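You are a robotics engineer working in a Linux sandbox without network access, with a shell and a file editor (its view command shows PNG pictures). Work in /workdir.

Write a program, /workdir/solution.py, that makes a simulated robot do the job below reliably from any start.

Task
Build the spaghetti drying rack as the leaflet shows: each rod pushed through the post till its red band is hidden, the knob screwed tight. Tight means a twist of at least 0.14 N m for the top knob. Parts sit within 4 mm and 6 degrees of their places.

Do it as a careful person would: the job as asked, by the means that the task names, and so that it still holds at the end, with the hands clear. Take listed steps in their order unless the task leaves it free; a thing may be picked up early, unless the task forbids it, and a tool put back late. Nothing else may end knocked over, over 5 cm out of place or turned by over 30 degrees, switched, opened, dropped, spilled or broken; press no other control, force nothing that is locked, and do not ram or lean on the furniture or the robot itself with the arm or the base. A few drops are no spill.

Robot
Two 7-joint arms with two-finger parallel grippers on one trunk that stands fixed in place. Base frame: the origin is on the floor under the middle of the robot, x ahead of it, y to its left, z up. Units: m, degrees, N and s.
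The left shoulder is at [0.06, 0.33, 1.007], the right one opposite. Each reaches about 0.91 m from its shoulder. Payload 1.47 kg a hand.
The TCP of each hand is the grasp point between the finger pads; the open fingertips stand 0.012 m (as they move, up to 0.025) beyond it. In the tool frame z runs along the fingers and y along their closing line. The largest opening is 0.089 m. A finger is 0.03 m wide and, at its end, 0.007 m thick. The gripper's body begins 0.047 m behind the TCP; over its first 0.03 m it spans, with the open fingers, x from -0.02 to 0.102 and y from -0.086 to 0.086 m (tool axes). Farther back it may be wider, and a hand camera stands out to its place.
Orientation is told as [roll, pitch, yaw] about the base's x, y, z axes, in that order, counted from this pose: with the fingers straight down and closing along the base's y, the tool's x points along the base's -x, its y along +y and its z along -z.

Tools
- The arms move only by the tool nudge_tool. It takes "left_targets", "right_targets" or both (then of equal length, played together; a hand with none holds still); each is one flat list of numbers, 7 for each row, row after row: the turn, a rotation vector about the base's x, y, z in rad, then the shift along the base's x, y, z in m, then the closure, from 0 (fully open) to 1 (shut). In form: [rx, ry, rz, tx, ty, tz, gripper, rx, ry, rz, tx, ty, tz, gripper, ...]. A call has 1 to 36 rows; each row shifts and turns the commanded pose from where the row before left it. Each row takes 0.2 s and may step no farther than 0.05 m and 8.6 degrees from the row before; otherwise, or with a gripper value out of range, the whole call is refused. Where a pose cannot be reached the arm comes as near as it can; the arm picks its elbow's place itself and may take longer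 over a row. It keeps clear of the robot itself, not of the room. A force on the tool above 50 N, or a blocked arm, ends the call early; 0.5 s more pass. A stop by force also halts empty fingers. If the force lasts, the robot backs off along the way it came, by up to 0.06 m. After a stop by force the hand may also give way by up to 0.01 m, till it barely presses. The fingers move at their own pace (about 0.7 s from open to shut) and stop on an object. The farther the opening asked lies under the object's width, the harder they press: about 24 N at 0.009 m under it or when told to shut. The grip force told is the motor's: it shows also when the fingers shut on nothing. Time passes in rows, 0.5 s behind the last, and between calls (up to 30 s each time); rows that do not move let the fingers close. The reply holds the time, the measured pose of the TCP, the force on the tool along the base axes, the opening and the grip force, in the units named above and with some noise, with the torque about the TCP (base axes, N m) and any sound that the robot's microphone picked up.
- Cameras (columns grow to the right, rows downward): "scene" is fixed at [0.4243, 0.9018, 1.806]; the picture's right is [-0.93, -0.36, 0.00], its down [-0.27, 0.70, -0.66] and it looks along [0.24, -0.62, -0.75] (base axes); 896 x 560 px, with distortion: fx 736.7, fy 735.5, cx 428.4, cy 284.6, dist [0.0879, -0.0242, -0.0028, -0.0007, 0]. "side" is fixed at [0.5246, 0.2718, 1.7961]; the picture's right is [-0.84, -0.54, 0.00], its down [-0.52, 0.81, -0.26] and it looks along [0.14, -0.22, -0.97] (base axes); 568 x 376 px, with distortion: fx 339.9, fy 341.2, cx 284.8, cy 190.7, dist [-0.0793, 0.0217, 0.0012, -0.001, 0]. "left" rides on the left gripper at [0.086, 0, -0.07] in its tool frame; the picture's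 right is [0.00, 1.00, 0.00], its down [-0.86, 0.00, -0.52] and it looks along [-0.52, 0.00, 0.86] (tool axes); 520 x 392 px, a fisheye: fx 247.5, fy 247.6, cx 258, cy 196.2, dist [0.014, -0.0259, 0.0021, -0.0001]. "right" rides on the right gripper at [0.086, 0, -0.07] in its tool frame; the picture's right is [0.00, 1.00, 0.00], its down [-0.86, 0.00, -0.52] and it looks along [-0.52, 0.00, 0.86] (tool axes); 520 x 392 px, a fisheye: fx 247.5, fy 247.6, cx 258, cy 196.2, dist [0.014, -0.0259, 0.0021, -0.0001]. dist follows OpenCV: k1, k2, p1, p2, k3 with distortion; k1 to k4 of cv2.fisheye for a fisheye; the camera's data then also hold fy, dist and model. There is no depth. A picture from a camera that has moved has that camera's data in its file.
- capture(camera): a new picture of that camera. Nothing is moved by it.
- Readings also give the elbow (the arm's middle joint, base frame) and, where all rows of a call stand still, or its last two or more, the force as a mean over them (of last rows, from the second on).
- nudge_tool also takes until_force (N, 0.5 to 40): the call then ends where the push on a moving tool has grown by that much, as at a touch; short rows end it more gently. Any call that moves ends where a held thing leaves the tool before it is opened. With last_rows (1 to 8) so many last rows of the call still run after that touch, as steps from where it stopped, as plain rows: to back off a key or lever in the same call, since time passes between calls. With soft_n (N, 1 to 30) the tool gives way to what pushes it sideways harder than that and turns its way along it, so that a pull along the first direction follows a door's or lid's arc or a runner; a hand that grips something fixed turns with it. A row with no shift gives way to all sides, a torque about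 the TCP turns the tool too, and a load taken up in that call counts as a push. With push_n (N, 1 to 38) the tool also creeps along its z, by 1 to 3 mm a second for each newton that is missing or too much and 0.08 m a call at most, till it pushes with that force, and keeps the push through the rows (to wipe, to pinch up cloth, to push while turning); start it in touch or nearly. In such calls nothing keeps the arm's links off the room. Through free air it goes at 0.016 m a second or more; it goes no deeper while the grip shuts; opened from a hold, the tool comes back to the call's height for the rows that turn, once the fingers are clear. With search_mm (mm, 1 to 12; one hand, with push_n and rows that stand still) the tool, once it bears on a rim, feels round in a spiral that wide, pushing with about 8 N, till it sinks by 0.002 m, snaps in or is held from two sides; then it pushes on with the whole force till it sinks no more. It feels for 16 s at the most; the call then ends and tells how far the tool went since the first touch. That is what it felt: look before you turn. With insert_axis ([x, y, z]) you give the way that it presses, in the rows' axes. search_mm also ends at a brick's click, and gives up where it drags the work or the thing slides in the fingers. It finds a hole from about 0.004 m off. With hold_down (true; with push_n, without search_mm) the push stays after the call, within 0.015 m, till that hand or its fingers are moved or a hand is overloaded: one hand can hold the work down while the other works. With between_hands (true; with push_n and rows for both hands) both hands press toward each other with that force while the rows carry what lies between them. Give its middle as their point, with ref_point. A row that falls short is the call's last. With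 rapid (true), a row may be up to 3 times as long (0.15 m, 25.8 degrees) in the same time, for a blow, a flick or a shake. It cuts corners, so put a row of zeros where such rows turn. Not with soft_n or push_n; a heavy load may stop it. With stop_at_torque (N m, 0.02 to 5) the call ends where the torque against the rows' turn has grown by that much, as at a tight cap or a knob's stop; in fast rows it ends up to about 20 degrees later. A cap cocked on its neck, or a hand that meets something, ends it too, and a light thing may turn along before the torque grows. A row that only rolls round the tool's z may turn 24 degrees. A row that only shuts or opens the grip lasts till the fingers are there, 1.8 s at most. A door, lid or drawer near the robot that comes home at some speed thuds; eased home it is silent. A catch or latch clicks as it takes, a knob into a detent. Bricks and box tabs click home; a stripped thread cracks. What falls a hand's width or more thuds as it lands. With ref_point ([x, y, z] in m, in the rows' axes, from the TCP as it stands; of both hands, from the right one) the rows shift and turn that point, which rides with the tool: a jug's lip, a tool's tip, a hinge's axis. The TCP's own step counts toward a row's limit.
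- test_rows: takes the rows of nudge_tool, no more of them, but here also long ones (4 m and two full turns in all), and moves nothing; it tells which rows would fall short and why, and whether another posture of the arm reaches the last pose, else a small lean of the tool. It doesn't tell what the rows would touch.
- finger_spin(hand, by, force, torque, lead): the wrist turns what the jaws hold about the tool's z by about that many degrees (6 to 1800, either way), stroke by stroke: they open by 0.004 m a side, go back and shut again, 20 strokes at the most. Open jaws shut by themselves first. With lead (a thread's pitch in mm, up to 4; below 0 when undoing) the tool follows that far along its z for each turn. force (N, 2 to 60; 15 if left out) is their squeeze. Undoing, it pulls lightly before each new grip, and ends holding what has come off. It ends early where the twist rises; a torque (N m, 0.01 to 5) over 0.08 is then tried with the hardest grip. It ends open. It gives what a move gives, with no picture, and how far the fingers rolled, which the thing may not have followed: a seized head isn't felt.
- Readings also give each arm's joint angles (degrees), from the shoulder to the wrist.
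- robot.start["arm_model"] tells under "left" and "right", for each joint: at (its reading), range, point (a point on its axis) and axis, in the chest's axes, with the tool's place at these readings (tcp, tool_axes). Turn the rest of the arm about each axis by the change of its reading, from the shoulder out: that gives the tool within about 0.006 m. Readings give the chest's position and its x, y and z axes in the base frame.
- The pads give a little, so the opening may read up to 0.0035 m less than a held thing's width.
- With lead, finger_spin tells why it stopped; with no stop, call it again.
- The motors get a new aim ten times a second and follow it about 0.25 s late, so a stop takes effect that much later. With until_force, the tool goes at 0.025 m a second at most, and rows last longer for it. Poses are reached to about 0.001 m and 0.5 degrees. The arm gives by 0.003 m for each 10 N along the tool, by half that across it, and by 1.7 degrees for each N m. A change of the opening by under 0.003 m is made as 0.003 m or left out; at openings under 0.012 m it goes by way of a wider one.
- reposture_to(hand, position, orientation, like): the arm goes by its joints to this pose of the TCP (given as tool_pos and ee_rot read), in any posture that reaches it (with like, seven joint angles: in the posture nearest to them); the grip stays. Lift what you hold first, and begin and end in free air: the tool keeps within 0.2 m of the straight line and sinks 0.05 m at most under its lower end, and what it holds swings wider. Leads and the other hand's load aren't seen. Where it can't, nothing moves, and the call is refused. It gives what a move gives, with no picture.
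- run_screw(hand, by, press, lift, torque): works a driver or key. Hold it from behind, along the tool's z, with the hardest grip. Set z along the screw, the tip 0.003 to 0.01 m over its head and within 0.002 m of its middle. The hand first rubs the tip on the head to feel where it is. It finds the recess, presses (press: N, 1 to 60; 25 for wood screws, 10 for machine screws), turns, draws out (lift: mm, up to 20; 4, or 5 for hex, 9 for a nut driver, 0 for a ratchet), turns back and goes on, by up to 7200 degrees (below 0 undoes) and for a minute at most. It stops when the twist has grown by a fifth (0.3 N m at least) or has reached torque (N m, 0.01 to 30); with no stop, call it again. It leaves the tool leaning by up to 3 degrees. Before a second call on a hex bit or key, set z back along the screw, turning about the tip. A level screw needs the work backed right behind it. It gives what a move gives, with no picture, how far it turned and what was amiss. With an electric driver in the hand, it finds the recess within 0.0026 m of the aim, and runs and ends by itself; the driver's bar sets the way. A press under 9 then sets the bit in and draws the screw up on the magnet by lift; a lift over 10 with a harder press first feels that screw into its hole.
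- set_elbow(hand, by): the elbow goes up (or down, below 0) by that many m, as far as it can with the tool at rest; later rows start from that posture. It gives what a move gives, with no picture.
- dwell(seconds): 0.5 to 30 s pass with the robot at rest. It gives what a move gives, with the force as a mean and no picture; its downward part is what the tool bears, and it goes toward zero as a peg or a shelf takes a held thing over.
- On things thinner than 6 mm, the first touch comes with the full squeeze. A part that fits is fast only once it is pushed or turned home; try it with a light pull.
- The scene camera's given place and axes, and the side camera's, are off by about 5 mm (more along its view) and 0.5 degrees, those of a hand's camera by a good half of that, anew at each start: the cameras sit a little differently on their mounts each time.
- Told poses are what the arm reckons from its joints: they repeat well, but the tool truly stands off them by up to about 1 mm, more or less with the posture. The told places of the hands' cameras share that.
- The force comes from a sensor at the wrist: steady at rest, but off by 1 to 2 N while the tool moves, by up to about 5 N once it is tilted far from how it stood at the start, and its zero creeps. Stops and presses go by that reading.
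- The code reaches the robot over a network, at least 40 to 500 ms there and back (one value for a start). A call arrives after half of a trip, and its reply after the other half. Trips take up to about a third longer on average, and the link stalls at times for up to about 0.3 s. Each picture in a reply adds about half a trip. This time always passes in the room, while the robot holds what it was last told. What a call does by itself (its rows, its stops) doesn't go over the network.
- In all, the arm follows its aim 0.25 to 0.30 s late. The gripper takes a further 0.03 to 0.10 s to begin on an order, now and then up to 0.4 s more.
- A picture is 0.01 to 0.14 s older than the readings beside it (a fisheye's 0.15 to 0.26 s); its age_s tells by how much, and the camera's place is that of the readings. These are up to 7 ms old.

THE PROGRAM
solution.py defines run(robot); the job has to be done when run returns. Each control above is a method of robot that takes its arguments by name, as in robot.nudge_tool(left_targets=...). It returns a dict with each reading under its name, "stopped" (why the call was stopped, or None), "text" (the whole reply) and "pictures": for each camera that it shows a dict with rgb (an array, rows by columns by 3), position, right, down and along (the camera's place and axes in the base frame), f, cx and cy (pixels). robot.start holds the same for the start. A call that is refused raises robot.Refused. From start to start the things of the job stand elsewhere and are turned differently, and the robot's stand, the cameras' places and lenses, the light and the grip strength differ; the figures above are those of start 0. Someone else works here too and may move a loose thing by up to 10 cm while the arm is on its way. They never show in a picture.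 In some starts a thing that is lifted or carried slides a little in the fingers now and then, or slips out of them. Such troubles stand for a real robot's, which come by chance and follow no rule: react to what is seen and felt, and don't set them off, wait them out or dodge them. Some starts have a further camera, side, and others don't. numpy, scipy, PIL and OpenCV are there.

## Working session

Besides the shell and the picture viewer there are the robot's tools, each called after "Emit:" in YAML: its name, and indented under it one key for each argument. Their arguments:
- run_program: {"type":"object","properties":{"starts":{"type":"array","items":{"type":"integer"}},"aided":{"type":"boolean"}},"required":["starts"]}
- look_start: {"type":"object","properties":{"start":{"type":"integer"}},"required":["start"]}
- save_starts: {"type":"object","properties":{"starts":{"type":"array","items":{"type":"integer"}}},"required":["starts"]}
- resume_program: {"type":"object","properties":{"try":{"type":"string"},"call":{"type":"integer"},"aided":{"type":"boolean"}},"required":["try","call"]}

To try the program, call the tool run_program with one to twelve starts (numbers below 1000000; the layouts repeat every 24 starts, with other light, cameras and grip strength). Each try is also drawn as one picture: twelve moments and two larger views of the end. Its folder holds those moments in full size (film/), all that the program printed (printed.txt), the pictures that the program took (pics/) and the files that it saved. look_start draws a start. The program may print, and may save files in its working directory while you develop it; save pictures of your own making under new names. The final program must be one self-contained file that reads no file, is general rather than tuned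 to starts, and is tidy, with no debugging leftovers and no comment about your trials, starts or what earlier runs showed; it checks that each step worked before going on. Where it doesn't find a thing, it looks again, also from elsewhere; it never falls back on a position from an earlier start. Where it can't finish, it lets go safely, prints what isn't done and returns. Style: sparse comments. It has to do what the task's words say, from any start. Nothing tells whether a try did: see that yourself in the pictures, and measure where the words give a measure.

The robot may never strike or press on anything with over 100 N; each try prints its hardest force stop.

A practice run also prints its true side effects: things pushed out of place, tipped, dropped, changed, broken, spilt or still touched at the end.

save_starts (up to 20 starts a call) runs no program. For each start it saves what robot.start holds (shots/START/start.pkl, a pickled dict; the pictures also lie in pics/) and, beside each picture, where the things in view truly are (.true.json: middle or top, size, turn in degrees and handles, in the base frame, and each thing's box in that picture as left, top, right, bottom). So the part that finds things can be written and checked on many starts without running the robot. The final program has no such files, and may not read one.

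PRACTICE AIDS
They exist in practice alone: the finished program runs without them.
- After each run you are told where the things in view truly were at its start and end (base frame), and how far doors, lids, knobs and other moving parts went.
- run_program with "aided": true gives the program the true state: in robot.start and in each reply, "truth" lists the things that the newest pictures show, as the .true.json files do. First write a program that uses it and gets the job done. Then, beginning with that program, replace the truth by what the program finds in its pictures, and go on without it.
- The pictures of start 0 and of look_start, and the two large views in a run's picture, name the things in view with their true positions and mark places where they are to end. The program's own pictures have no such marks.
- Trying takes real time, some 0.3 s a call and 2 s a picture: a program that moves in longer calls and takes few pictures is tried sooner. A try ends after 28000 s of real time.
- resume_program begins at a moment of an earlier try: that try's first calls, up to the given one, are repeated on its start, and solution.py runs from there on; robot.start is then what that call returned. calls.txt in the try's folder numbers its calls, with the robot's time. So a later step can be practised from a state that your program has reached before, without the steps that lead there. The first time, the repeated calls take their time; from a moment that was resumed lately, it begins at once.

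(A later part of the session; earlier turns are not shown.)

```bash
cd /workdir; sed -n 1,400p src/g_job.py
```

```text
# ---------------------------------------------------------------- the job

BUILD_YAW, ROD_HEADING, POST_LAG, KNOB_GRIP, TIGHT = 45, 80, 8, 0.04, 0.14
ROD_GRASPS = (0.07, 58), (0.09, 58), (0.05, 62), (0.1, 45)
TIPPING, FOOT_HEADING = (-27, 63), 50
ABOVE = (0, 25), (-45, 22), (45, 22), (-20, 12), (20, 35), (-80, 25)
RING = (0, 0), (0, 0), (1, 0), (-1, 0), (0, 1), (0, -1), (1, 1), (-1, -1), (1, -1), (-1, 1)
SEATED_POST, STANDING_FOOT = give(2, (1, 1, 3)), give((3, 3, 0.3), (0.1, 0.1, 3))


def facing(place, held, heading):
    """The tool pose that brings a round part to its place with the camera towards heading."""
    tool = place @ inv(held)
    return turn(place[:3, 2], heading - azimuth(tool[:3, 0]), place[:3, 3]) @ tool


def foot_grasps(foot, offsets=(0.045, 0.07, 0.09)):
    grasps = [(turn(EZ, flip) @ hand_at((-offset, 0, FOOT_H - 0.002), 0, tilt), offset * 400 + tilt)
              for offset in offsets for tilt in (0, 25, 45) for flip in (0, 180)]
    grasps.sort(key=lambda g: g[1] + 0.05 * abs(azimuth((foot.pose @ g[0])[:3, 0])))
    return [grasp for grasp, _ in grasps]


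def knob_hold(middle, heading, tilt):
    return hand_at(middle, heading, tilt, 0.0184) @ shift(x=0.003)


def axis_grasp(body, height, sense, tilt, depth):
    """A grasp across a lying round part, in the part's frame."""
    point = apply(body.pose, (0, 0, height))
    slope = np.degrees(np.arcsin(sense * body.axis[2]))
    return inv(body.pose) @ hand_at(point, azimuth(sense * body.axis), tilt + slope, depth)


def corner_depth(tilt, under):
    """The depth of a tilted grasp at which the fingers' lowest corner is that far under the point taken."""
    return 0.025 + (0.015 * np.sin(np.radians(tilt)) - under) / np.cos(np.radians(tilt))


class Job(Workshop):
    def __init__(self, robot):
        super().__init__(robot)
        self.base = self.post = self.knob = None
        self.tight, self.checks_due, self.lift = False, 0, 0.0

    def part(self, kind):
        if not self.parts(kind):
            raise Failed(f'the {kind.name} is not in sight')
        return self.parts(kind)[0]

    def add(self, body):
        if body in self.loose:
            self.loose.remove(body)
        self.built.append(body)
        return body

    def fit_rack(self, views, reach=3):
        """Follows the feet and the post, which has some play in them; one that shows badly goes with the other."""
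        before = {body: body.pose for body in (self.base, self.post) if body}
        fit(views, list(before), [STANDING_FOOT, SEATED_POST][:len(before)], self.bodies, reach)
        best = best_of(before)
        for body, pose in before.items():
            if body.score < 0.4:
                body.pose = frame(best.at - before[best][:3, 3]) @ pose if best.score >= 0.4 else pose
        if best.score < 0.4:
            raise Failed('the rack is not where it was')
        if self.post:
            play = wrap(azimuth(self.post.pose[:3, 0]) - azimuth(self.base.axis), 90)
            if self.post.shape.filled == RODS or abs(play) > 7:
                self.post.pose = self.post.pose @ turn(EZ, -play)

    def post_top(self):
        return apply(self.post.pose, POST_H * EZ)

    def choose_site(self):
        """A place where the feet can turn and both hands reach the post."""
        room, inset = self.room([b for b in self.loose if isinstance(b.shape, (LowerFoot, Knob))])
        distance = norm((GRID - self.chains[LEFT].shoulder)[..., :2], axis=-1)
        cost = (0.5 * distance + 10 * np.maximum(SWEEP + 0.008 - room, 0) + np.maximum(SWEEP + 0.03 - room, 0)
                + 3 * np.maximum(0.11 - inset, 0) + 8 * np.maximum(distance - 0.605, 0) + (inset < 0.06))
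        offset, tilt = ROD_GRASPS[0]
        for i in np.argsort(cost[::2, ::2], axis=None)[:400:4]:
            site = GRID[::2, ::2].reshape(-1, 3)[i] + self.table * EZ
            top = site + (FOOT_H + POST_H) * EZ
            threading = hand_at(top - offset * bearing(ROD_HEADING), ROD_HEADING, tilt)
            if self.reaches(LEFT, hand_at(top + 0.07 * EZ, 0)) and self.reaches(RIGHT, threading):
                self.site = site
                return
        raise Failed('there is no room to build the rack')

    def handy(self, point):
        """Whether the left arm gets to a point past the finished rack."""
        way, rack = ((p - self.chains[LEFT].shoulder)[:2] for p in (point, self.base.at if self.base else self.site))
        return norm(np.clip(rack @ way / (way @ way), 0, 1) * way - rack) > SWEEP + 0.06

    def tipping_place(self, knob):
        """A spot and a heading at which the left hand can tip the knob by a quarter turn."""
        for heading in (0, -40, -80):
            spots = self.spots(knob, 0.04, self.chains[LEFT].shoulder, (0 * EX, 0.1 * bearing(heading)))
            for spot in spots[:30:3]:
                poses = [knob_hold(spot + 0.0185 * EZ + 0.01 * EX, heading, tilt) for tilt in TIPPING]
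                if all(self.can_put(LEFT, knob, pose, 0.06) for pose in poses):
                    return [(spot, heading)]
        return []

    def knob_moves(self, knob):
        """Ways to pick the knob up and set it down, those that leave it nearest to ready first."""
        lies, moves, bench = abs(knob.axis[2]) < 0.7, [], self.tipping_place(knob)
        headings = sorted(wrap(azimuth(knob.axis) + np.arange(0, 360, 90)), key=abs) if lies else (0, -35, 35, -70, 70)
        spots = [spot for spot in self.spots(knob, 0.03, self.chains[LEFT].shoulder) if self.handy(spot)]
        spots = [spot for spot in spots[:40:2] if self.can_put(LEFT, knob, hand_at(spot + KNOB_GRIP * EZ, 0), 0.056)]
        for heading in headings:
            slope = np.degrees(np.arctan2(knob.axis @ bearing(heading), -knob.axis[2]))
            by_ends = abs(knob.axis @ bearing(heading + 90)) > 0.7
            for tip in (0,) if by_ends else (wrap(180 - slope), 90, -90, 0):
                for tilt in (tilt for tilt in (0, *TIPPING, 30, 50) if -31 < tilt + tip < 68):
                    rise = 0 if by_ends else round(-np.cos(np.radians(slope + tip)))
                    grasp = inv(knob.pose) @ knob_hold(knob.middle, heading, tilt)
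                    ready = [(spot, end) for spot in spots[:6] for end in (0, -40, 40)] if rise == 1 else []
                    halfway = [(spot, end + way) for spot, end in bench for way in ((90, -90) if by_ends else (0,))]
                    for rank, ends in ((2, ready), (rise, halfway * bool(rise < 1 or tip))):
                        places = [knob_hold(spot + 0.0185 * EZ, end, tilt + tip) @ inv(grasp) for spot, end in ends]
                        moves += [(-rank, abs(heading) + abs(tip) / 2, (grasp, 0.06, places))] if places else []
        return [move for *_, move in sorted(moves, key=lambda move: move[:2])]

    def knob_grasp(self, knob):
        grasps = [inv(knob.pose) @ hand_at(knob.at + KNOB_GRIP * EZ, heading) for heading in (0, -40, 40, -80, 80)]
        return next((grasp for grasp in grasps if self.can_take(LEFT, knob, grasp, 0.056)), None)

    def ready_knob(self):
        """Stands the knob upright where the left hand can take it once the rods are in."""
        for _ in range(6):
            knob = self.part(Knob)
            hand = LEFT if knob.middle[1] > 0 else RIGHT
            self.make_way(hand)
            if self.strained(hand):
                self.go_home(hand)
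            views = self.close_views(hand, knob.middle, 2, depth=0.1)
            seen = knob_at(views, knob.middle, [b for b in self.bodies if b is not knob]) if views else knob
            if seen.score < 0.55:
                self.lose(knob)
                raise Failed('the knob is not where it was')
            knob.pose = seen.pose
            if abs(knob.axis[2]) > 0.7:
                knob.pose = frame(knob.middle) @ turn(EX, 0 if knob.axis[2] > 0 else 180) @ shift(z=-KNOB_H / 2)
            if knob.axis[2] > 0.7 and (self.post or self.handy(knob.at)) and self.knob_grasp(knob) is not None:
                return knob
            self.carry(knob, self.knob_moves(knob), hand)
        raise Failed('the knob does not stand upright')

    def bring(self, body, grasps, opening, hand, wanted):
        """Lays a long part down at a place where wanted() finds a grasp on it for that hand."""
        near, places = np.array([0.66, 1.2 * HOME[hand][1, 3]]), []
        for yaw in (0, 30, -30, 60, -60, 90, -90):
            level = turn(np.cross(body.axis, EZ), -np.degrees(np.arcsin(body.axis[2])))
            for spot in self.spots(body, 0.04, near, along(bearing(yaw), 0.12, 0.03))[:3]:
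                for way in (0,) if isinstance(body.shape, Post) else (0, 180):
                    rot = (turn(EZ, yaw + way - azimuth(body.axis)) @ level @ body.pose)[:3, :3]
                    place = frame(spot + body.shape.rests * EZ, rot) @ shift(z=-body.shape.middle)
                    places.append((norm(spot[:2] - near) + abs(yaw) / 400, place))
        places.sort(key=lambda entry: entry[0])
        places = list(islice((place for _, place in places if wanted(Body(body.shape, place)) is not None), 12))
        self.carry(body, [(grasp, opening, places) for grasp in grasps], hand)

    def lay_lower_foot(self):
        if self.site is None:
            self.choose_site()
        if any(knob.axis[2] < 0.7 or not self.handy(knob.at) for knob in self.parts(Knob)):
            self.ready_knob()
        foot = self.part(LowerFoot)
        options = []
        for grasp in foot_grasps(foot):
            places = [upright(self.site, BUILD_YAW + flip) for flip in (0, 180)]
            options.append((grasp, 0.066, sorted(places, key=lambda p: abs(azimuth((p @ grasp)[:3, 0])))))
        hand = self.carry(foot, options)
        fit([self.look(hand)], [foot], [give((4, 4, 1), (0.1, 0.1, 4))], self.bodies, reach=5)
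        if foot.score < 0.6:
            self.lose(foot)
            raise Failed('the lower foot does not lie where it should')
        self.base = self.add(foot)

    def lower_in(self, body, seat, depth, point, views):
        """Lowers a held part by depth into the seat that seat() gives."""
        hand = body.hand
        for offset in RING:
            self.go(hand, shift(z=depth + 0.005) @ seat() @ inv(body.pose), speed=0.06)
            pictures = views()
            self.check_hold(body, pictures)
            self.fit_rack(pictures, reach=2)
            goal = seat() @ shift(*np.multiply(offset, 0.0009)) @ inv(body.pose)
            self.go(hand, shift(z=depth + 0.003) @ goal, speed=0.04)
            self.home_in(hand, shift(z=depth + 0.003) @ goal, apply(body.pose, point), within=0.0003, free=-EZ)
            self.feel(hand, (0, 0, -depth - 0.008), 6, step=0.002)
            if self.width(hand) < 0.006:
                raise Failed(f'the {body.shape.name} slipped out')
            if body.world(self.tools())[2, 3] - seat()[2, 3] < 0.35 * depth:
                return
            self.go(hand, shift(z=0.006) @ self.tool(hand), speed=0.04)
        raise Failed(f'the {body.shape.name} does not go in')

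    def upper_foot_grasp(self, foot):
        return next((g for g in foot_grasps(foot, (0.045, 0.065)) if self.can_take(LEFT, foot, g, 0.062)), None)

    def cross_upper_foot(self):
        foot = self.part(UpperFoot)
        grasp = self.upper_foot_grasp(foot)
        if grasp is None:
            return self.bring(foot, foot_grasps(foot), 0.062, LEFT, self.upper_foot_grasp)
        self.make_way(LEFT)
        self.take(LEFT, foot, grasp, 0.062)
        flip = min((90, -90), key=lambda a: abs(azimuth((self.base.pose @ turn(EZ, a) @ grasp)[:3, 0])))

        def seat():
            return self.base.pose @ turn(EZ, flip)

        self.travel(LEFT, shift(z=0.05) @ seat() @ inv(foot.pose))
        self.fit_rack([self.look(LEFT)], reach=5)
        self.lower_in(foot, seat, FOOT_H / 2, (0, 0, 0), lambda: [self.look(LEFT)])
        self.let_go(foot)
        self.go(LEFT, shift(z=0.08) @ self.aim[LEFT], speed=0.12)
        self.loose.remove(foot)
        if not self.see_cross([self.look(LEFT)]):
            self.lost.append(foot.middle)
            raise Failed('the feet are not joined')

    def see_cross(self, views):
        cross = Body(Cross(), self.base.pose)
        fit(views, [cross], [STANDING_FOOT], reach=3)
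        if cross.score > 0.72:
            self.base, self.built = cross, [cross]
        return self.base is cross

    def turn_cross(self, degrees):
        """Turns the joined feet on the table by the upper one."""
        grasps = [self.base.pose @ turn(EZ, a) @ hand_at((-0.05, 0, FOOT_H - 0.002), 0) for a in (90, -90)]
        start = min(grasps, key=lambda g: abs(wrap(azimuth(g[:3, 0]) + degrees / 2 + 20)))
        self.make_way(LEFT)
        self.grip(LEFT, 0.066)
        self.travel(LEFT, shift(z=0.05) @ start)
        self.feel(LEFT, (0, 0, -0.05), 4)
        self.grip(LEFT)
        turns = [turn(EZ, a, self.base.at) for a in np.linspace(0, degrees, int(abs(degrees) / 4) + 2)[1:]]
        self.play(LEFT, [t @ start for t in turns + turns[-1:] * 2])
        self.base.pose = turns[-1] @ self.base.pose
        self.grip(LEFT, 0.066)
        self.go(LEFT, shift(z=0.08) @ self.aim[LEFT], speed=0.12)
        self.fit_rack([self.look(LEFT)], reach=8)

    def post_grasp(self, post):
        grasps = [axis_grasp(post, height, 1, 0, 0.01) for height in (0.12, 0.1, 0.08) if abs(azimuth(post.axis)) < 100]
        return next((grasp for grasp in grasps if self.can_take(LEFT, post, grasp, 0.056)), None)

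    def stand_post(self):
        post = self.part(Post)
        grasp = self.post_grasp(post)
        if grasp is None:
            grasps = [axis_grasp(post, 0.14 - sense * offset, sense, tilt, 0.012)
                      for offset in (0, 0.06) for tilt in (0, 25, 45) for sense in (1, -1)]
            return self.bring(post, grasps, 0.056, LEFT, self.post_grasp)
        need = wrap(BUILD_YAW - 90 - azimuth((self.base.pose @ grasp)[:3, 2]), 180)
        if abs(need) > 22:
            return self.turn_cross(need)
        self.make_way(LEFT)
        self.take(LEFT, post, grasp, 0.056)
        flip = min((0, 180), key=lambda a: abs(azimuth((self.base.pose @ turn(EZ, a) @ grasp)[:3, 2]) + 45))

        def seat():
            return self.base.pose @ shift(z=FOOT_H) @ turn(EZ, flip)

        self.travel(LEFT, shift(z=0.065) @ seat() @ inv(post.pose))
        self.travel(RIGHT, hand_at(self.base.at + 0.075 * EZ - 0.14 * bearing(50), 50, 68))
        self.fit_rack([self.look(hand) for hand in HANDS], reach=5)
        self.lower_in(post, seat, TENON_H, (0, 0, -TENON_H), lambda: [self.look(hand) for hand in HANDS])
        self.let_go(post)
        self.grip(LEFT, 0.07)
        self.withdraw(LEFT)
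        self.loose.remove(post)
        seen = self.see_post([self.look(hand) for hand in HANDS])
        if not seen:
            self.loose.append(post)
            raise Failed('the post does not stand in the feet')
        for hand in (RIGHT, LEFT):
            self.go_home(hand)

    def see_post(self, views):
        seat = self.base.pose @ shift(z=FOOT_H)
        post = Body(Post(seated=True), seat)
        fit(views, [post], [give((1, 1, 3), (1.5, 1.5, 3))], [self.base], reach=5)
        if post.score > 0.55 and angle(post.axis, EZ) < 4 and norm(post.at - seat[:3, 3]) < 0.004:
            self.post = self.add(post)
        return self.post is post

    def over_post(self, heading, height):
        return hand_at(self.post_top() + height * EZ, heading)

    def grip_height(self):
        """Where to take the post, from its top: deep, but above the rods that lie across the fingers."""
        return -0.012 if self.post.shape.filled < RODS - 2 else -0.004

    def hold_post(self, heading):
        """Takes the post by its top, with the camera towards heading."""
        self.grip(LEFT, 0.06)
        if norm(self.aim[LEFT][:3, 3] - self.post_top()) > 0.025:
            self.approach(LEFT, self.over_post(heading, 0.05))
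            self.fit_rack([self.look(LEFT)], reach=5)
        self.go(LEFT, self.over_post(heading, self.grip_height()), speed=0.08)
        self.fit_rack([self.look(LEFT)])
        self.go(LEFT, self.over_post(heading, self.grip_height()), speed=0.05)
        if not Post.grips[0] < self.grip(LEFT) < Post.grips[1]:
            raise Failed('the fingers missed the post')

    def spin_rack(self, degrees, lift=0.0):
        """Turns the hand that holds the post, rising by lift to ease the feet; gives how far the rack followed."""
        top, start, yaw = self.post_top(), self.aim[LEFT], azimuth(self.base.axis)
        shares = np.linspace(0, 1, int(abs(degrees) / 3) + 2)
        poses = [shift(z=lift * (0.3 + 0.7 * s)) @ turn(EZ, degrees * s, top) @ start for s in shares]
        if not self.play(LEFT, poses + [poses[-1]] + [turn(EZ, degrees, top) @ start] * (3 if lift else 1)):
            raise Failed('the rack does not turn')
        views, turns = [self.look(LEFT)], degrees - np.sign(degrees) * np.arange(0, abs(degrees) + 3, 4)
        for body, other, allowance in ((self.base, self.post, STANDING_FOOT), (self.post, self.base, SEATED_POST)):
            tries = [Body(body.shape, turn(EZ, a, body.at if body is self.base else top) @ body.pose) for a in turns]
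            for trial in tries:
                fit(views, [trial], [allowance], [other], reach=4)
            body.pose = best_of(tries).pose
            turns = wrap(azimuth(self.base.axis) - yaw) + np.array([0, -4, 4, -8, 8])
        self.fit_rack(views)
        return turns[0]

    def turn_rack(self, line):
        """Turns the rack until the direction line() lies along the rods' heading, and keeps hold of it."""
        for _ in range(10):
            need = wrap(ROD_HEADING - azimuth(line()), 180)
            swing = wrap(azimuth(self.aim[LEFT][:3, 0]) - ROD_HEADING)
            too_deep = self.aim[LEFT][2, 3] < self.post_top()[2] + self.grip_height() - 0.005
            if self.closure[LEFT] < 1 or abs(swing + need) > 20 or too_deep:
                need += np.sign(need) * POST_LAG * (abs(need) > 5)
                swing = np.clip(-1.3 * need, -60, 36)
                self.hold_post(ROD_HEADING + swing)
            if abs(need) <= 5:
                return
            degrees = np.clip(need, -20 - swing, 20 - swing)
            if abs(self.spin_rack(degrees, self.lift)) < abs(degrees) / 2 - POST_LAG:
                self.lift = 0.005
        raise Failed('the rack does not turn')

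    def hole(self, k):
        pose = self.post.pose @ hole_frame(k)
        return pose if pose[:3, 2] @ bearing(ROD_HEADING) > 0 else pose @ turn(EY, 180)

    def rod_grasp(self, rod):
        """A grasp from behind by which the right hand can take a loose rod and push it into the next hole."""
        if rod.axis @ bearing(20) < 0:
            rod.pose = rod.pose @ turn(EY, 180)
        hole, under = self.hole(self.post.shape.filled), np.clip(rod.at[2] - self.table - 0.0025, 0.003, 0.008)
        for offset, tilt in ROD_GRASPS:
            grasp = axis_grasp(rod, -offset, 1, tilt, corner_depth(tilt, under))
            if (self.can_take(RIGHT, rod, grasp, 0.02) and self.reaches(RIGHT, hole @ grasp)
                    and self.clearance(RIGHT, hole @ grasp, 0.02) > 0.002):
                return grasp
        return None

    def push_rod(self):
        k, rods = self.post.shape.filled, self.parts(Rod)
        if not rods:
            raise Failed('no loose rod is in sight')
        self.turn_rack(lambda: self.hole(k)[:3, 2])
        for rod in sorted(rods, key=lambda rod: -rod.at[1]):
            grasp = self.rod_grasp(rod)
            if grasp is not None:
                self.take(RIGHT, rod, grasp, 0.02)
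                return self.thread_rod(rod)
        rod = max(rods, key=lambda rod: rod.at[2] - 0.05 * rod.at[0])
        grasps = [axis_grasp(rod, -sense * offset, sense, tilt, corner_depth(tilt, 0.0035))
                  for offset in (0, 0.05, 0.1) for tilt in (0, 30, 50) for sense in (1, -1)]
        self.bring(rod, grasps, 0.02, RIGHT, self.rod_grasp)

    def sight_rod(self, rod, reach):
        view = self.look(RIGHT)
        self.check_hold(rod, [view])
        self.fit_rack([view], reach)

    def thread_rod(self, rod):
        """Brings a held rod's tip into the lowest empty hole, and slides it on from there."""
        k, entry = self.post.shape.filled, ROD_L / 2 + POST_R

        def short_by(distance, offset=(0, 0)):
            return self.hole(k) @ shift(*np.multiply(offset, 0.002), -distance) @ inv(rod.pose)

        self.travel(RIGHT, short_by(entry + 0.03))
        self.sight_rod(rod, 4)
        for offset in RING[:6]:
            self.go(RIGHT, short_by(entry + 0.006), speed=0.06)
            self.sight_rod(rod, 2)
            way, start = self.hole(k)[:3, 2], short_by(entry + 0.004, offset)
            self.go(RIGHT, start, speed=0.04)
            self.home_in(RIGHT, start, apply(rod.pose, (0, 0, ROD_L / 2)), within=0.0006, free=way)
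            idle = self.force(RIGHT)
            self.feel(RIGHT, way * 0.016, 4, step=0.002)
```

```bash
cd /workdir; sed -n 401,750p src/g_job.py
```

```text
            if (self.tool(RIGHT) - start)[:3, 3] @ way > 0.011 and self.slide_rod(rod, idle):
                return self.leave_rod(rod)
            self.go(RIGHT, frame(way * ((start - self.tool(RIGHT))[:3, 3] @ way)) @ self.tool(RIGHT), speed=0.05)
        raise Failed('the rod does not go into its hole')

    def slide_rod(self, rod, idle):
        """Slides a held rod along its hole until the band is in the post; idle is the force read in free air."""
        k = self.post.shape.filled
        way = self.hole(k)[:3, 2]

        def left():
            return (self.hole(k) - rod.world(self.tools()))[:3, 3] @ way

        def push(short):
            stops = 0
            for _ in range(4):
                if abs(left() - short) < (0.004 if short else 0.0006):
                    break
                stops += self.feel(RIGHT, way * (left() - short), 12, step=0.005)
                if self.width(RIGHT) < 0.006:
                    raise Failed('the rod slipped out')
                across = np.cross(way, np.cross(self.force(RIGHT) - idle, way))
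                if norm(across) > 2:
                    self.move(RIGHT, frame(unit(across) * min(0.0003 * norm(across), 0.0015)) @ self.aim[RIGHT])
            return stops

        push(0.016)
        if left() > 0.05:
            return False
        try:
            self.sight_rod(rod, 2)
        finally:
            self.checks_due = 2 if push(0) else 0
            self.let_go(rod)
        return True

    def leave_rod(self, rod):
        """Takes the right hand off a rod that is in the post, and looks whether red shows."""
        rods = self.post.shape.rods
        way = self.hole(len(rods))[:3, 2]
        self.loose.remove(rod)
        self.post.shape = Post(rods + [0.0], seated=True)
        self.go(RIGHT, frame(-0.03 * way + 0.04 * EZ) @ self.aim[RIGHT], speed=0.08)
        due, self.checks_due = self.checks_due, 2
        views = [self.look(hand) for hand in HANDS]
        self.fit_rack(views)
        off = band_offset(views, self.post.pose @ hole_frame(len(rods)), [Body(Post(rods, True), self.post.pose)])
        self.post.shape = Post(rods + [off], seated=True)
        if not off and len(rods) + 1 < RODS:
            self.checks_due = due
        self.go(RIGHT, frame(-0.08 * way) @ self.aim[RIGHT])
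        self.go_home(RIGHT)

    def see_rod(self, views):
        """Looks for a rod in the lowest empty hole."""
        hole = self.post.pose @ hole_frame(self.post.shape.filled)
        rod = Body(Rod(), hole @ shift(z=band_offset(views, hole, [self.post])))
        fit(views, [rod], [give((1, 1, 2), (2, 2, 0.1))], self.bodies)
        if rod.score > 0.5:
            self.post.shape = Post(self.post.shape.rods + [apply(inv(hole), rod.at)[2]], seated=True)
            self.checks_due = 2

    def measure_rods(self):
        """Sees from above how far each rod is off centre."""
        for hand in (RIGHT, LEFT):
            self.rest(hand)
        found = [[] for _ in self.post.shape.rods]
        for view in self.close_views(LEFT, self.post_top() - 0.1 * EZ, 3, depth=0.2, sides=ABOVE):
            self.fit_rack([view], reach=4)
            for k, rod in enumerate(threaded_rods(view, self.post, self.bodies)):
                found[k] += [apply(inv(self.post.pose @ hole_frame(k)), rod.at)[2]] if rod else []
        self.go_home(LEFT)
        if not all(found):
            raise Failed('not all rods are seen in the post')
        self.post.shape = Post([np.median(offsets) for offsets in found], seated=True)

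    def centre_rod(self, k, attempt):
        """Takes a rod that is in the post by one end and slides it to the middle."""
        rods = self.post.shape.rods
        rod = Body(Rod(), self.post.pose @ hole_frame(k) @ shift(z=rods[k]))

        def end_grasp(sense, back=0.0):
            return rod.pose @ axis_grasp(rod, -sense * (ROD_L / 2 - 0.03 + back), sense, 58, corner_depth(58, 0.009))

        def awkward(hand, sense):
            return abs(wrap(azimuth(sense * rod.axis) + 50 * np.sign(HOME[hand][1, 3])))

        ways = [(hand, sense) for hand in HANDS for sense in (1, -1)
                if awkward(hand, sense) < 75 and self.clearance(hand, end_grasp(sense), 0.026) > 0.002
                and self.reaches(hand, end_grasp(sense), end_grasp(sense, 0.06))]
        if not ways:
            raise Failed(f'rod {k + 1} is out of reach')
        hand, sense = sorted(ways, key=lambda way: awkward(*way))[attempt % len(ways)]
        self.grip(hand, 0.026)
        self.travel(hand, end_grasp(sense, 0.06))
        view = self.look(hand)
        self.fit_rack([view], reach=4)
        rod.pose = self.post.pose @ hole_frame(k) @ shift(z=rods[k])
        seen = threaded_rods(view, self.post, self.bodies)[k]
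        if seen:
            rod.pose = seen.pose @ shift(z=apply(inv(seen.pose), rod.at)[2])
        way = sense * rod.axis
        self.go(hand, end_grasp(sense, 0.04), speed=0.06)
        if self.feel(hand, 0.04 * way, 3) or not Rod.grips[0] < self.grip(hand) < Rod.grips[1]:
            raise Failed(f'the fingers missed rod {k + 1}')
        goal = self.tool(hand)[:3, 3] - rods[k] * rod.axis
        self.push_to(hand, lambda: way * ((goal - self.tool(hand)[:3, 3]) @ way))
        self.grip(hand, 0.026)
        self.post.shape = Post(rods[:k] + [0.0] + rods[k + 1:], seated=True)
        self.go(hand, frame(-0.06 * way) @ self.aim[hand], speed=0.06)
        self.free_hand(hand)

    def centre_rods(self):
        self.checks_due -= 1
        for attempt, slack in enumerate((0.0022, 0.0025, 0.003, 0.003)):
            self.measure_rods()
            crooked = [k for k, off in enumerate(self.post.shape.rods) if abs(off) > slack]
            if not crooked:
                self.checks_due = 0
                return
            for k in crooked if attempt < 3 else ():
                self.centre_rod(k, attempt // 2 + 1 - self.checks_due)
        raise Failed('a rod stays off centre')

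    def side_view(self):
        """The right hand's pose with its camera level with the post's top."""
        return hand_at(self.post_top() - 0.25 * bearing(ROD_HEADING), ROD_HEADING, 100) @ shift(-0.086, 0, 0.07)

    def way_to_stud(self, knob):
        """The way from the held knob's mouth to the stud's tip, seen from above and from the side."""
        views = [self.look(hand) for hand in HANDS]
        self.check_hold(knob, views)
        self.fit_rack(views)
        above, beside = (stud_offset(view, self.post, knob, self.bodies) for view in views)
        first, second = (unit(np.cross(EZ, self.post_top() - view.pose[:3, 3])) for view in views)
        return np.linalg.solve([first, second, EZ], [above @ first, beside @ second, beside[2]])

    def set_knob(self):
        if self.foot_hold() is None:
            self.turn_for_hold()
        knob = self.ready_knob()
        self.make_way(LEFT)
        self.take(LEFT, knob, self.knob_grasp(knob), 0.056)
        self.travel(LEFT, facing(self.post.pose @ shift(z=POST_H + STUD_H + 0.018), knob.pose, 0))
        self.travel(RIGHT, self.side_view())
        self.way_to_stud(knob)
        self.go(LEFT, facing(self.post.pose @ shift(z=POST_H + STUD_H + 0.005), knob.pose, 0), speed=0.05)
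        for offset in RING:
            for _ in range(4):
                miss = self.way_to_stud(knob) + (*np.multiply(offset, 0.0008), 0)
                if norm(miss[:2]) < 0.0003:
                    break
                self.home_in(LEFT, frame(miss) @ self.tool(LEFT), knob.at, within=0.0002, free=-EZ)
            self.feel(LEFT, (0, 0, miss[2] - 0.009), 4, step=0.002)
            if self.way_to_stud(knob)[2] > 0.003:
                self.let_go(knob)
                self.knob = self.add(knob)
                return
            self.go(LEFT, shift(z=0.004) @ self.tool(LEFT), speed=0.04)
        raise Failed('the knob does not go on its stud')

    def foot_end(self, arm):
        heading = azimuth(self.base.axis) + arm
        return hand_at(self.base.at - 0.118 * bearing(heading) + 0.021 * EZ, heading, 66, 0.018)

    def foot_hold(self):
        """The arm of the feet whose end the right hand can take, as its angle from the lower foot."""
        for arm in sorted((0, 90, 180, 270), key=lambda arm: abs(wrap(azimuth(self.base.axis) + arm - FOOT_HEADING))):
            back = frame(-0.06 * bearing(azimuth(self.base.axis) + arm))
            poses = [self.foot_end(arm), back @ self.foot_end(arm)]
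            if all(self.fits(RIGHT, pose, 0.07) for pose in poses) and self.reaches(RIGHT, *poses):
                return arm
        return None

    def turn_for_hold(self):
        """Turns the rack until a foot points to where the right hand has room."""
        self.make_way(LEFT)
        need = wrap(FOOT_HEADING - 5 - azimuth(self.base.axis), 90)
        self.hold_post(azimuth(self.hole(RODS - 1)[:3, 2]))
        self.spin_rack(need + np.sign(need) * POST_LAG, self.lift)
        self.rest(LEFT)

    def hold_feet(self):
        """Takes the end of a foot with the right hand, so that the rack cannot turn; gives the way back."""
        self.grip(RIGHT, 0.07)
        arm = self.foot_hold()
        if arm is None:
            raise Failed('the feet are out of reach')
        back = -0.06 * bearing(azimuth(self.base.axis) + arm)
        self.travel(RIGHT, frame(back + 0.03 * EZ) @ self.foot_end(arm))
        self.fit_rack([self.look(hand) for hand in HANDS])
        self.go(RIGHT, frame(back + 0.03 * EZ) @ self.foot_end(arm), speed=0.08)
        self.feel(RIGHT, -0.028 * EZ, 8, step=0.005)
        if self.feel(RIGHT, -back, 8, step=0.005) or not Cross.grips[0] < self.grip(RIGHT) < Cross.grips[1]:
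            raise Failed('the fingers missed the foot')
        return frame(back + 0.004 * EZ)

    def tighten_knob(self):
        height = self.knob.at[2] - self.post_top()[2] + KNOB_GRIP
        if norm(self.aim[LEFT][:3, 3] - self.over_post(0, height)[:3, 3]) > 0.01:
            self.grip(LEFT, 0.06)
            self.travel(LEFT, self.over_post(0, height + 0.04))
        back = self.hold_feet()
        self.fit_rack([self.look(LEFT)])
        for _ in range(8):
            self.go(LEFT, self.over_post(azimuth(self.aim[LEFT][:3, 0]), max(height, KNOB_GRIP)), speed=0.04)
            self.call('finger_spin', hand=LEFT, by=720, lead=1.0, torque=1.5 * TIGHT)
            self.aim[LEFT], self.closure[LEFT] = self.tool(LEFT), 1 - self.width(LEFT) / OPEN
            height, twisted = self.aim[LEFT][2, 3] - self.post_top()[2], 'rose to the torque' in self.text
            if twisted:
                break
        self.grip(LEFT, 0.056)
        self.grip(RIGHT, 0.07)
        self.go(RIGHT, back @ self.aim[RIGHT], speed=0.08)
        self.go(LEFT, self.over_post(azimuth(self.aim[LEFT][:3, 0]), height + 0.04), speed=0.08)
        self.travel(RIGHT, self.side_view())
        views = [self.look(hand) for hand in HANDS]
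        self.fit_rack(views)
        self.see_knob(views)
        if not (twisted and self.knob and stud_offset(views[1], self.post, self.knob, self.bodies)[2] > STUD_H - 0.002):
            raise Failed('the knob is not screwed down')
        self.tight, self.checks_due = True, 2

    def see_knob(self, views):
        """Looks for the knob on the stud."""
        if self.knob:
            self.built.remove(self.knob)
        knob = Body(Knob(), self.post.pose @ shift(z=POST_H + 0.003))
        fit(views, [knob], [give((2, 2, 5), (2, 2, 0.1))], self.bodies, reach=5)
        self.knob = self.add(knob) if knob.score > 0.5 else None

    def survey(self, thorough):
        """Finds out afresh how far the rack is built and where the other parts lie."""
        views = [self.look(camera) for camera in (*HANDS, 'scene')]
        if self.base:
            self.find_rack(views)
        points = self.lost[-2:] + [np.array([0.68, y, 0]) for y in (0.3, -0.3) if thorough]
        for point in points:
            hand = LEFT if point[1] > 0 else RIGHT
            views += self.close_views(hand, np.array([min(point[0], 0.75), point[1], self.table]), 2, depth=0.2)
            self.go_home(hand)
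        if self.base and isinstance(self.base.shape, LowerFoot):
            self.see_cross(views)
        elif self.base and not self.post:
            self.see_post(views)
        elif self.post and self.post.shape.filled < RODS:
            self.see_rod(views)
        elif self.post and not self.tight:
            self.approach(RIGHT, self.side_view())
            self.see_knob([self.look(RIGHT)])
            self.go_home(RIGHT)
        done = (self.base, self.base and isinstance(self.base.shape, Cross), self.post, self.knob)
        kinds = [kind for kind, built in zip((LowerFoot, UpperFoot, Post, Knob), done) if not built]
        self.loose, self.lost = self.parts((Rod, *kinds)), []
        if self.loose:
            fit(views, self.loose, [resting_give(body) for body in self.loose], self.built)
        self.loose = [body for body in self.loose if body.score > 0.6]
        self.find_loose(views, [kind() for kind in kinds])
        for reach in (6, 3) if self.loose else ():
            fit(views, self.loose, [resting_give(body) for body in self.loose], self.built, reach)

    def sees_rack(self, views):
        try:
            self.fit_rack(views, reach=8)
        except Failed:
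            return False
        return all(body.score > 0.35 for body in (self.base, self.post) if body)

    def find_rack(self, views):
        """Finds what is built again, also where it has been shifted or has come apart."""
        if self.sees_rack(views):
            return
        found = isinstance(self.base.shape, Cross) and find_bars(views, self.table, [self.base.shape], [])
        if found:
            turned = wrap(azimuth(found[0].axis) - azimuth(self.base.axis), 90 if self.post else 180)
            move = frame((found[0].at - self.base.at) * (1, 1, 0)) @ turn(EZ, turned, self.base.at)
            for body in self.built:
                body.pose = move @ body.pose
            self.site = self.base.at
        if self.post:
            self.post.pose = upright(self.base.at + FOOT_H * EZ, azimuth(self.post.pose[:3, 0]))
        if self.sees_rack(views) or self.post and self.post.shape.filled:
            return
        self.base, self.post = self.base if found else None, None
        self.built = [self.base] if found else []

    def next_step(self):
        if self.bare is None:
            return 'finding the parts', self.first_look
        if not self.base:
            return 'the lower foot', self.lay_lower_foot
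        if isinstance(self.base.shape, LowerFoot):
            return 'the upper foot', self.cross_upper_foot
        if not self.post:
            return 'the post', self.stand_post
        if self.checks_due:
            return f'centring the rods up to rod {self.post.shape.filled}', self.centre_rods
        if self.post.shape.filled < RODS:
            return f'rod {self.post.shape.filled + 1}', self.push_rod
        if not self.knob:
            return 'the knob', self.set_knob
        return ('tightening the knob', self.tighten_knob) if not self.tight else (None, None)

    def clear_hands(self):
        for hand in (RIGHT, LEFT):
            try:
                self.free_hand(hand)
            except Failed as trouble:
                print(f'Clearing the hands: {trouble}.')

    def build(self):
        """Works through the leaflet; after a step that failed it frees the hands and looks again."""
        tries, troubles = {}, 0
        while True:
            name, step = self.next_step()
            tries[name] = tries.get(name, 0) + 1
            if step is None or tries[name] > 7:
                return name
            try:
                step()
                troubles = 0
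            except Failed as trouble:
                print(f'Trouble with {name}: {trouble}.')
                troubles += 1
                self.clear_hands()
                try:
                    if self.bare is not None:
                        self.survey(thorough=troubles > 1)
                except Failed as trouble:
                    print(f'Looking again: {trouble}.')


def run(robot):
    job = Job(robot)
    try:
        left = job.build()
    finally:
        job.clear_hands()
    crooked = [k + 1 for k, off in enumerate(job.post.shape.rods if job.post else ()) if abs(off) > 0.003]
    if crooked:
        print(f'Not done: rods {crooked} are off centre.')
    if left:
        print(f'Not done: {left} and what follows it.')
    if not left and not crooked:
        print('The rack is built and the knob is tight.')
```

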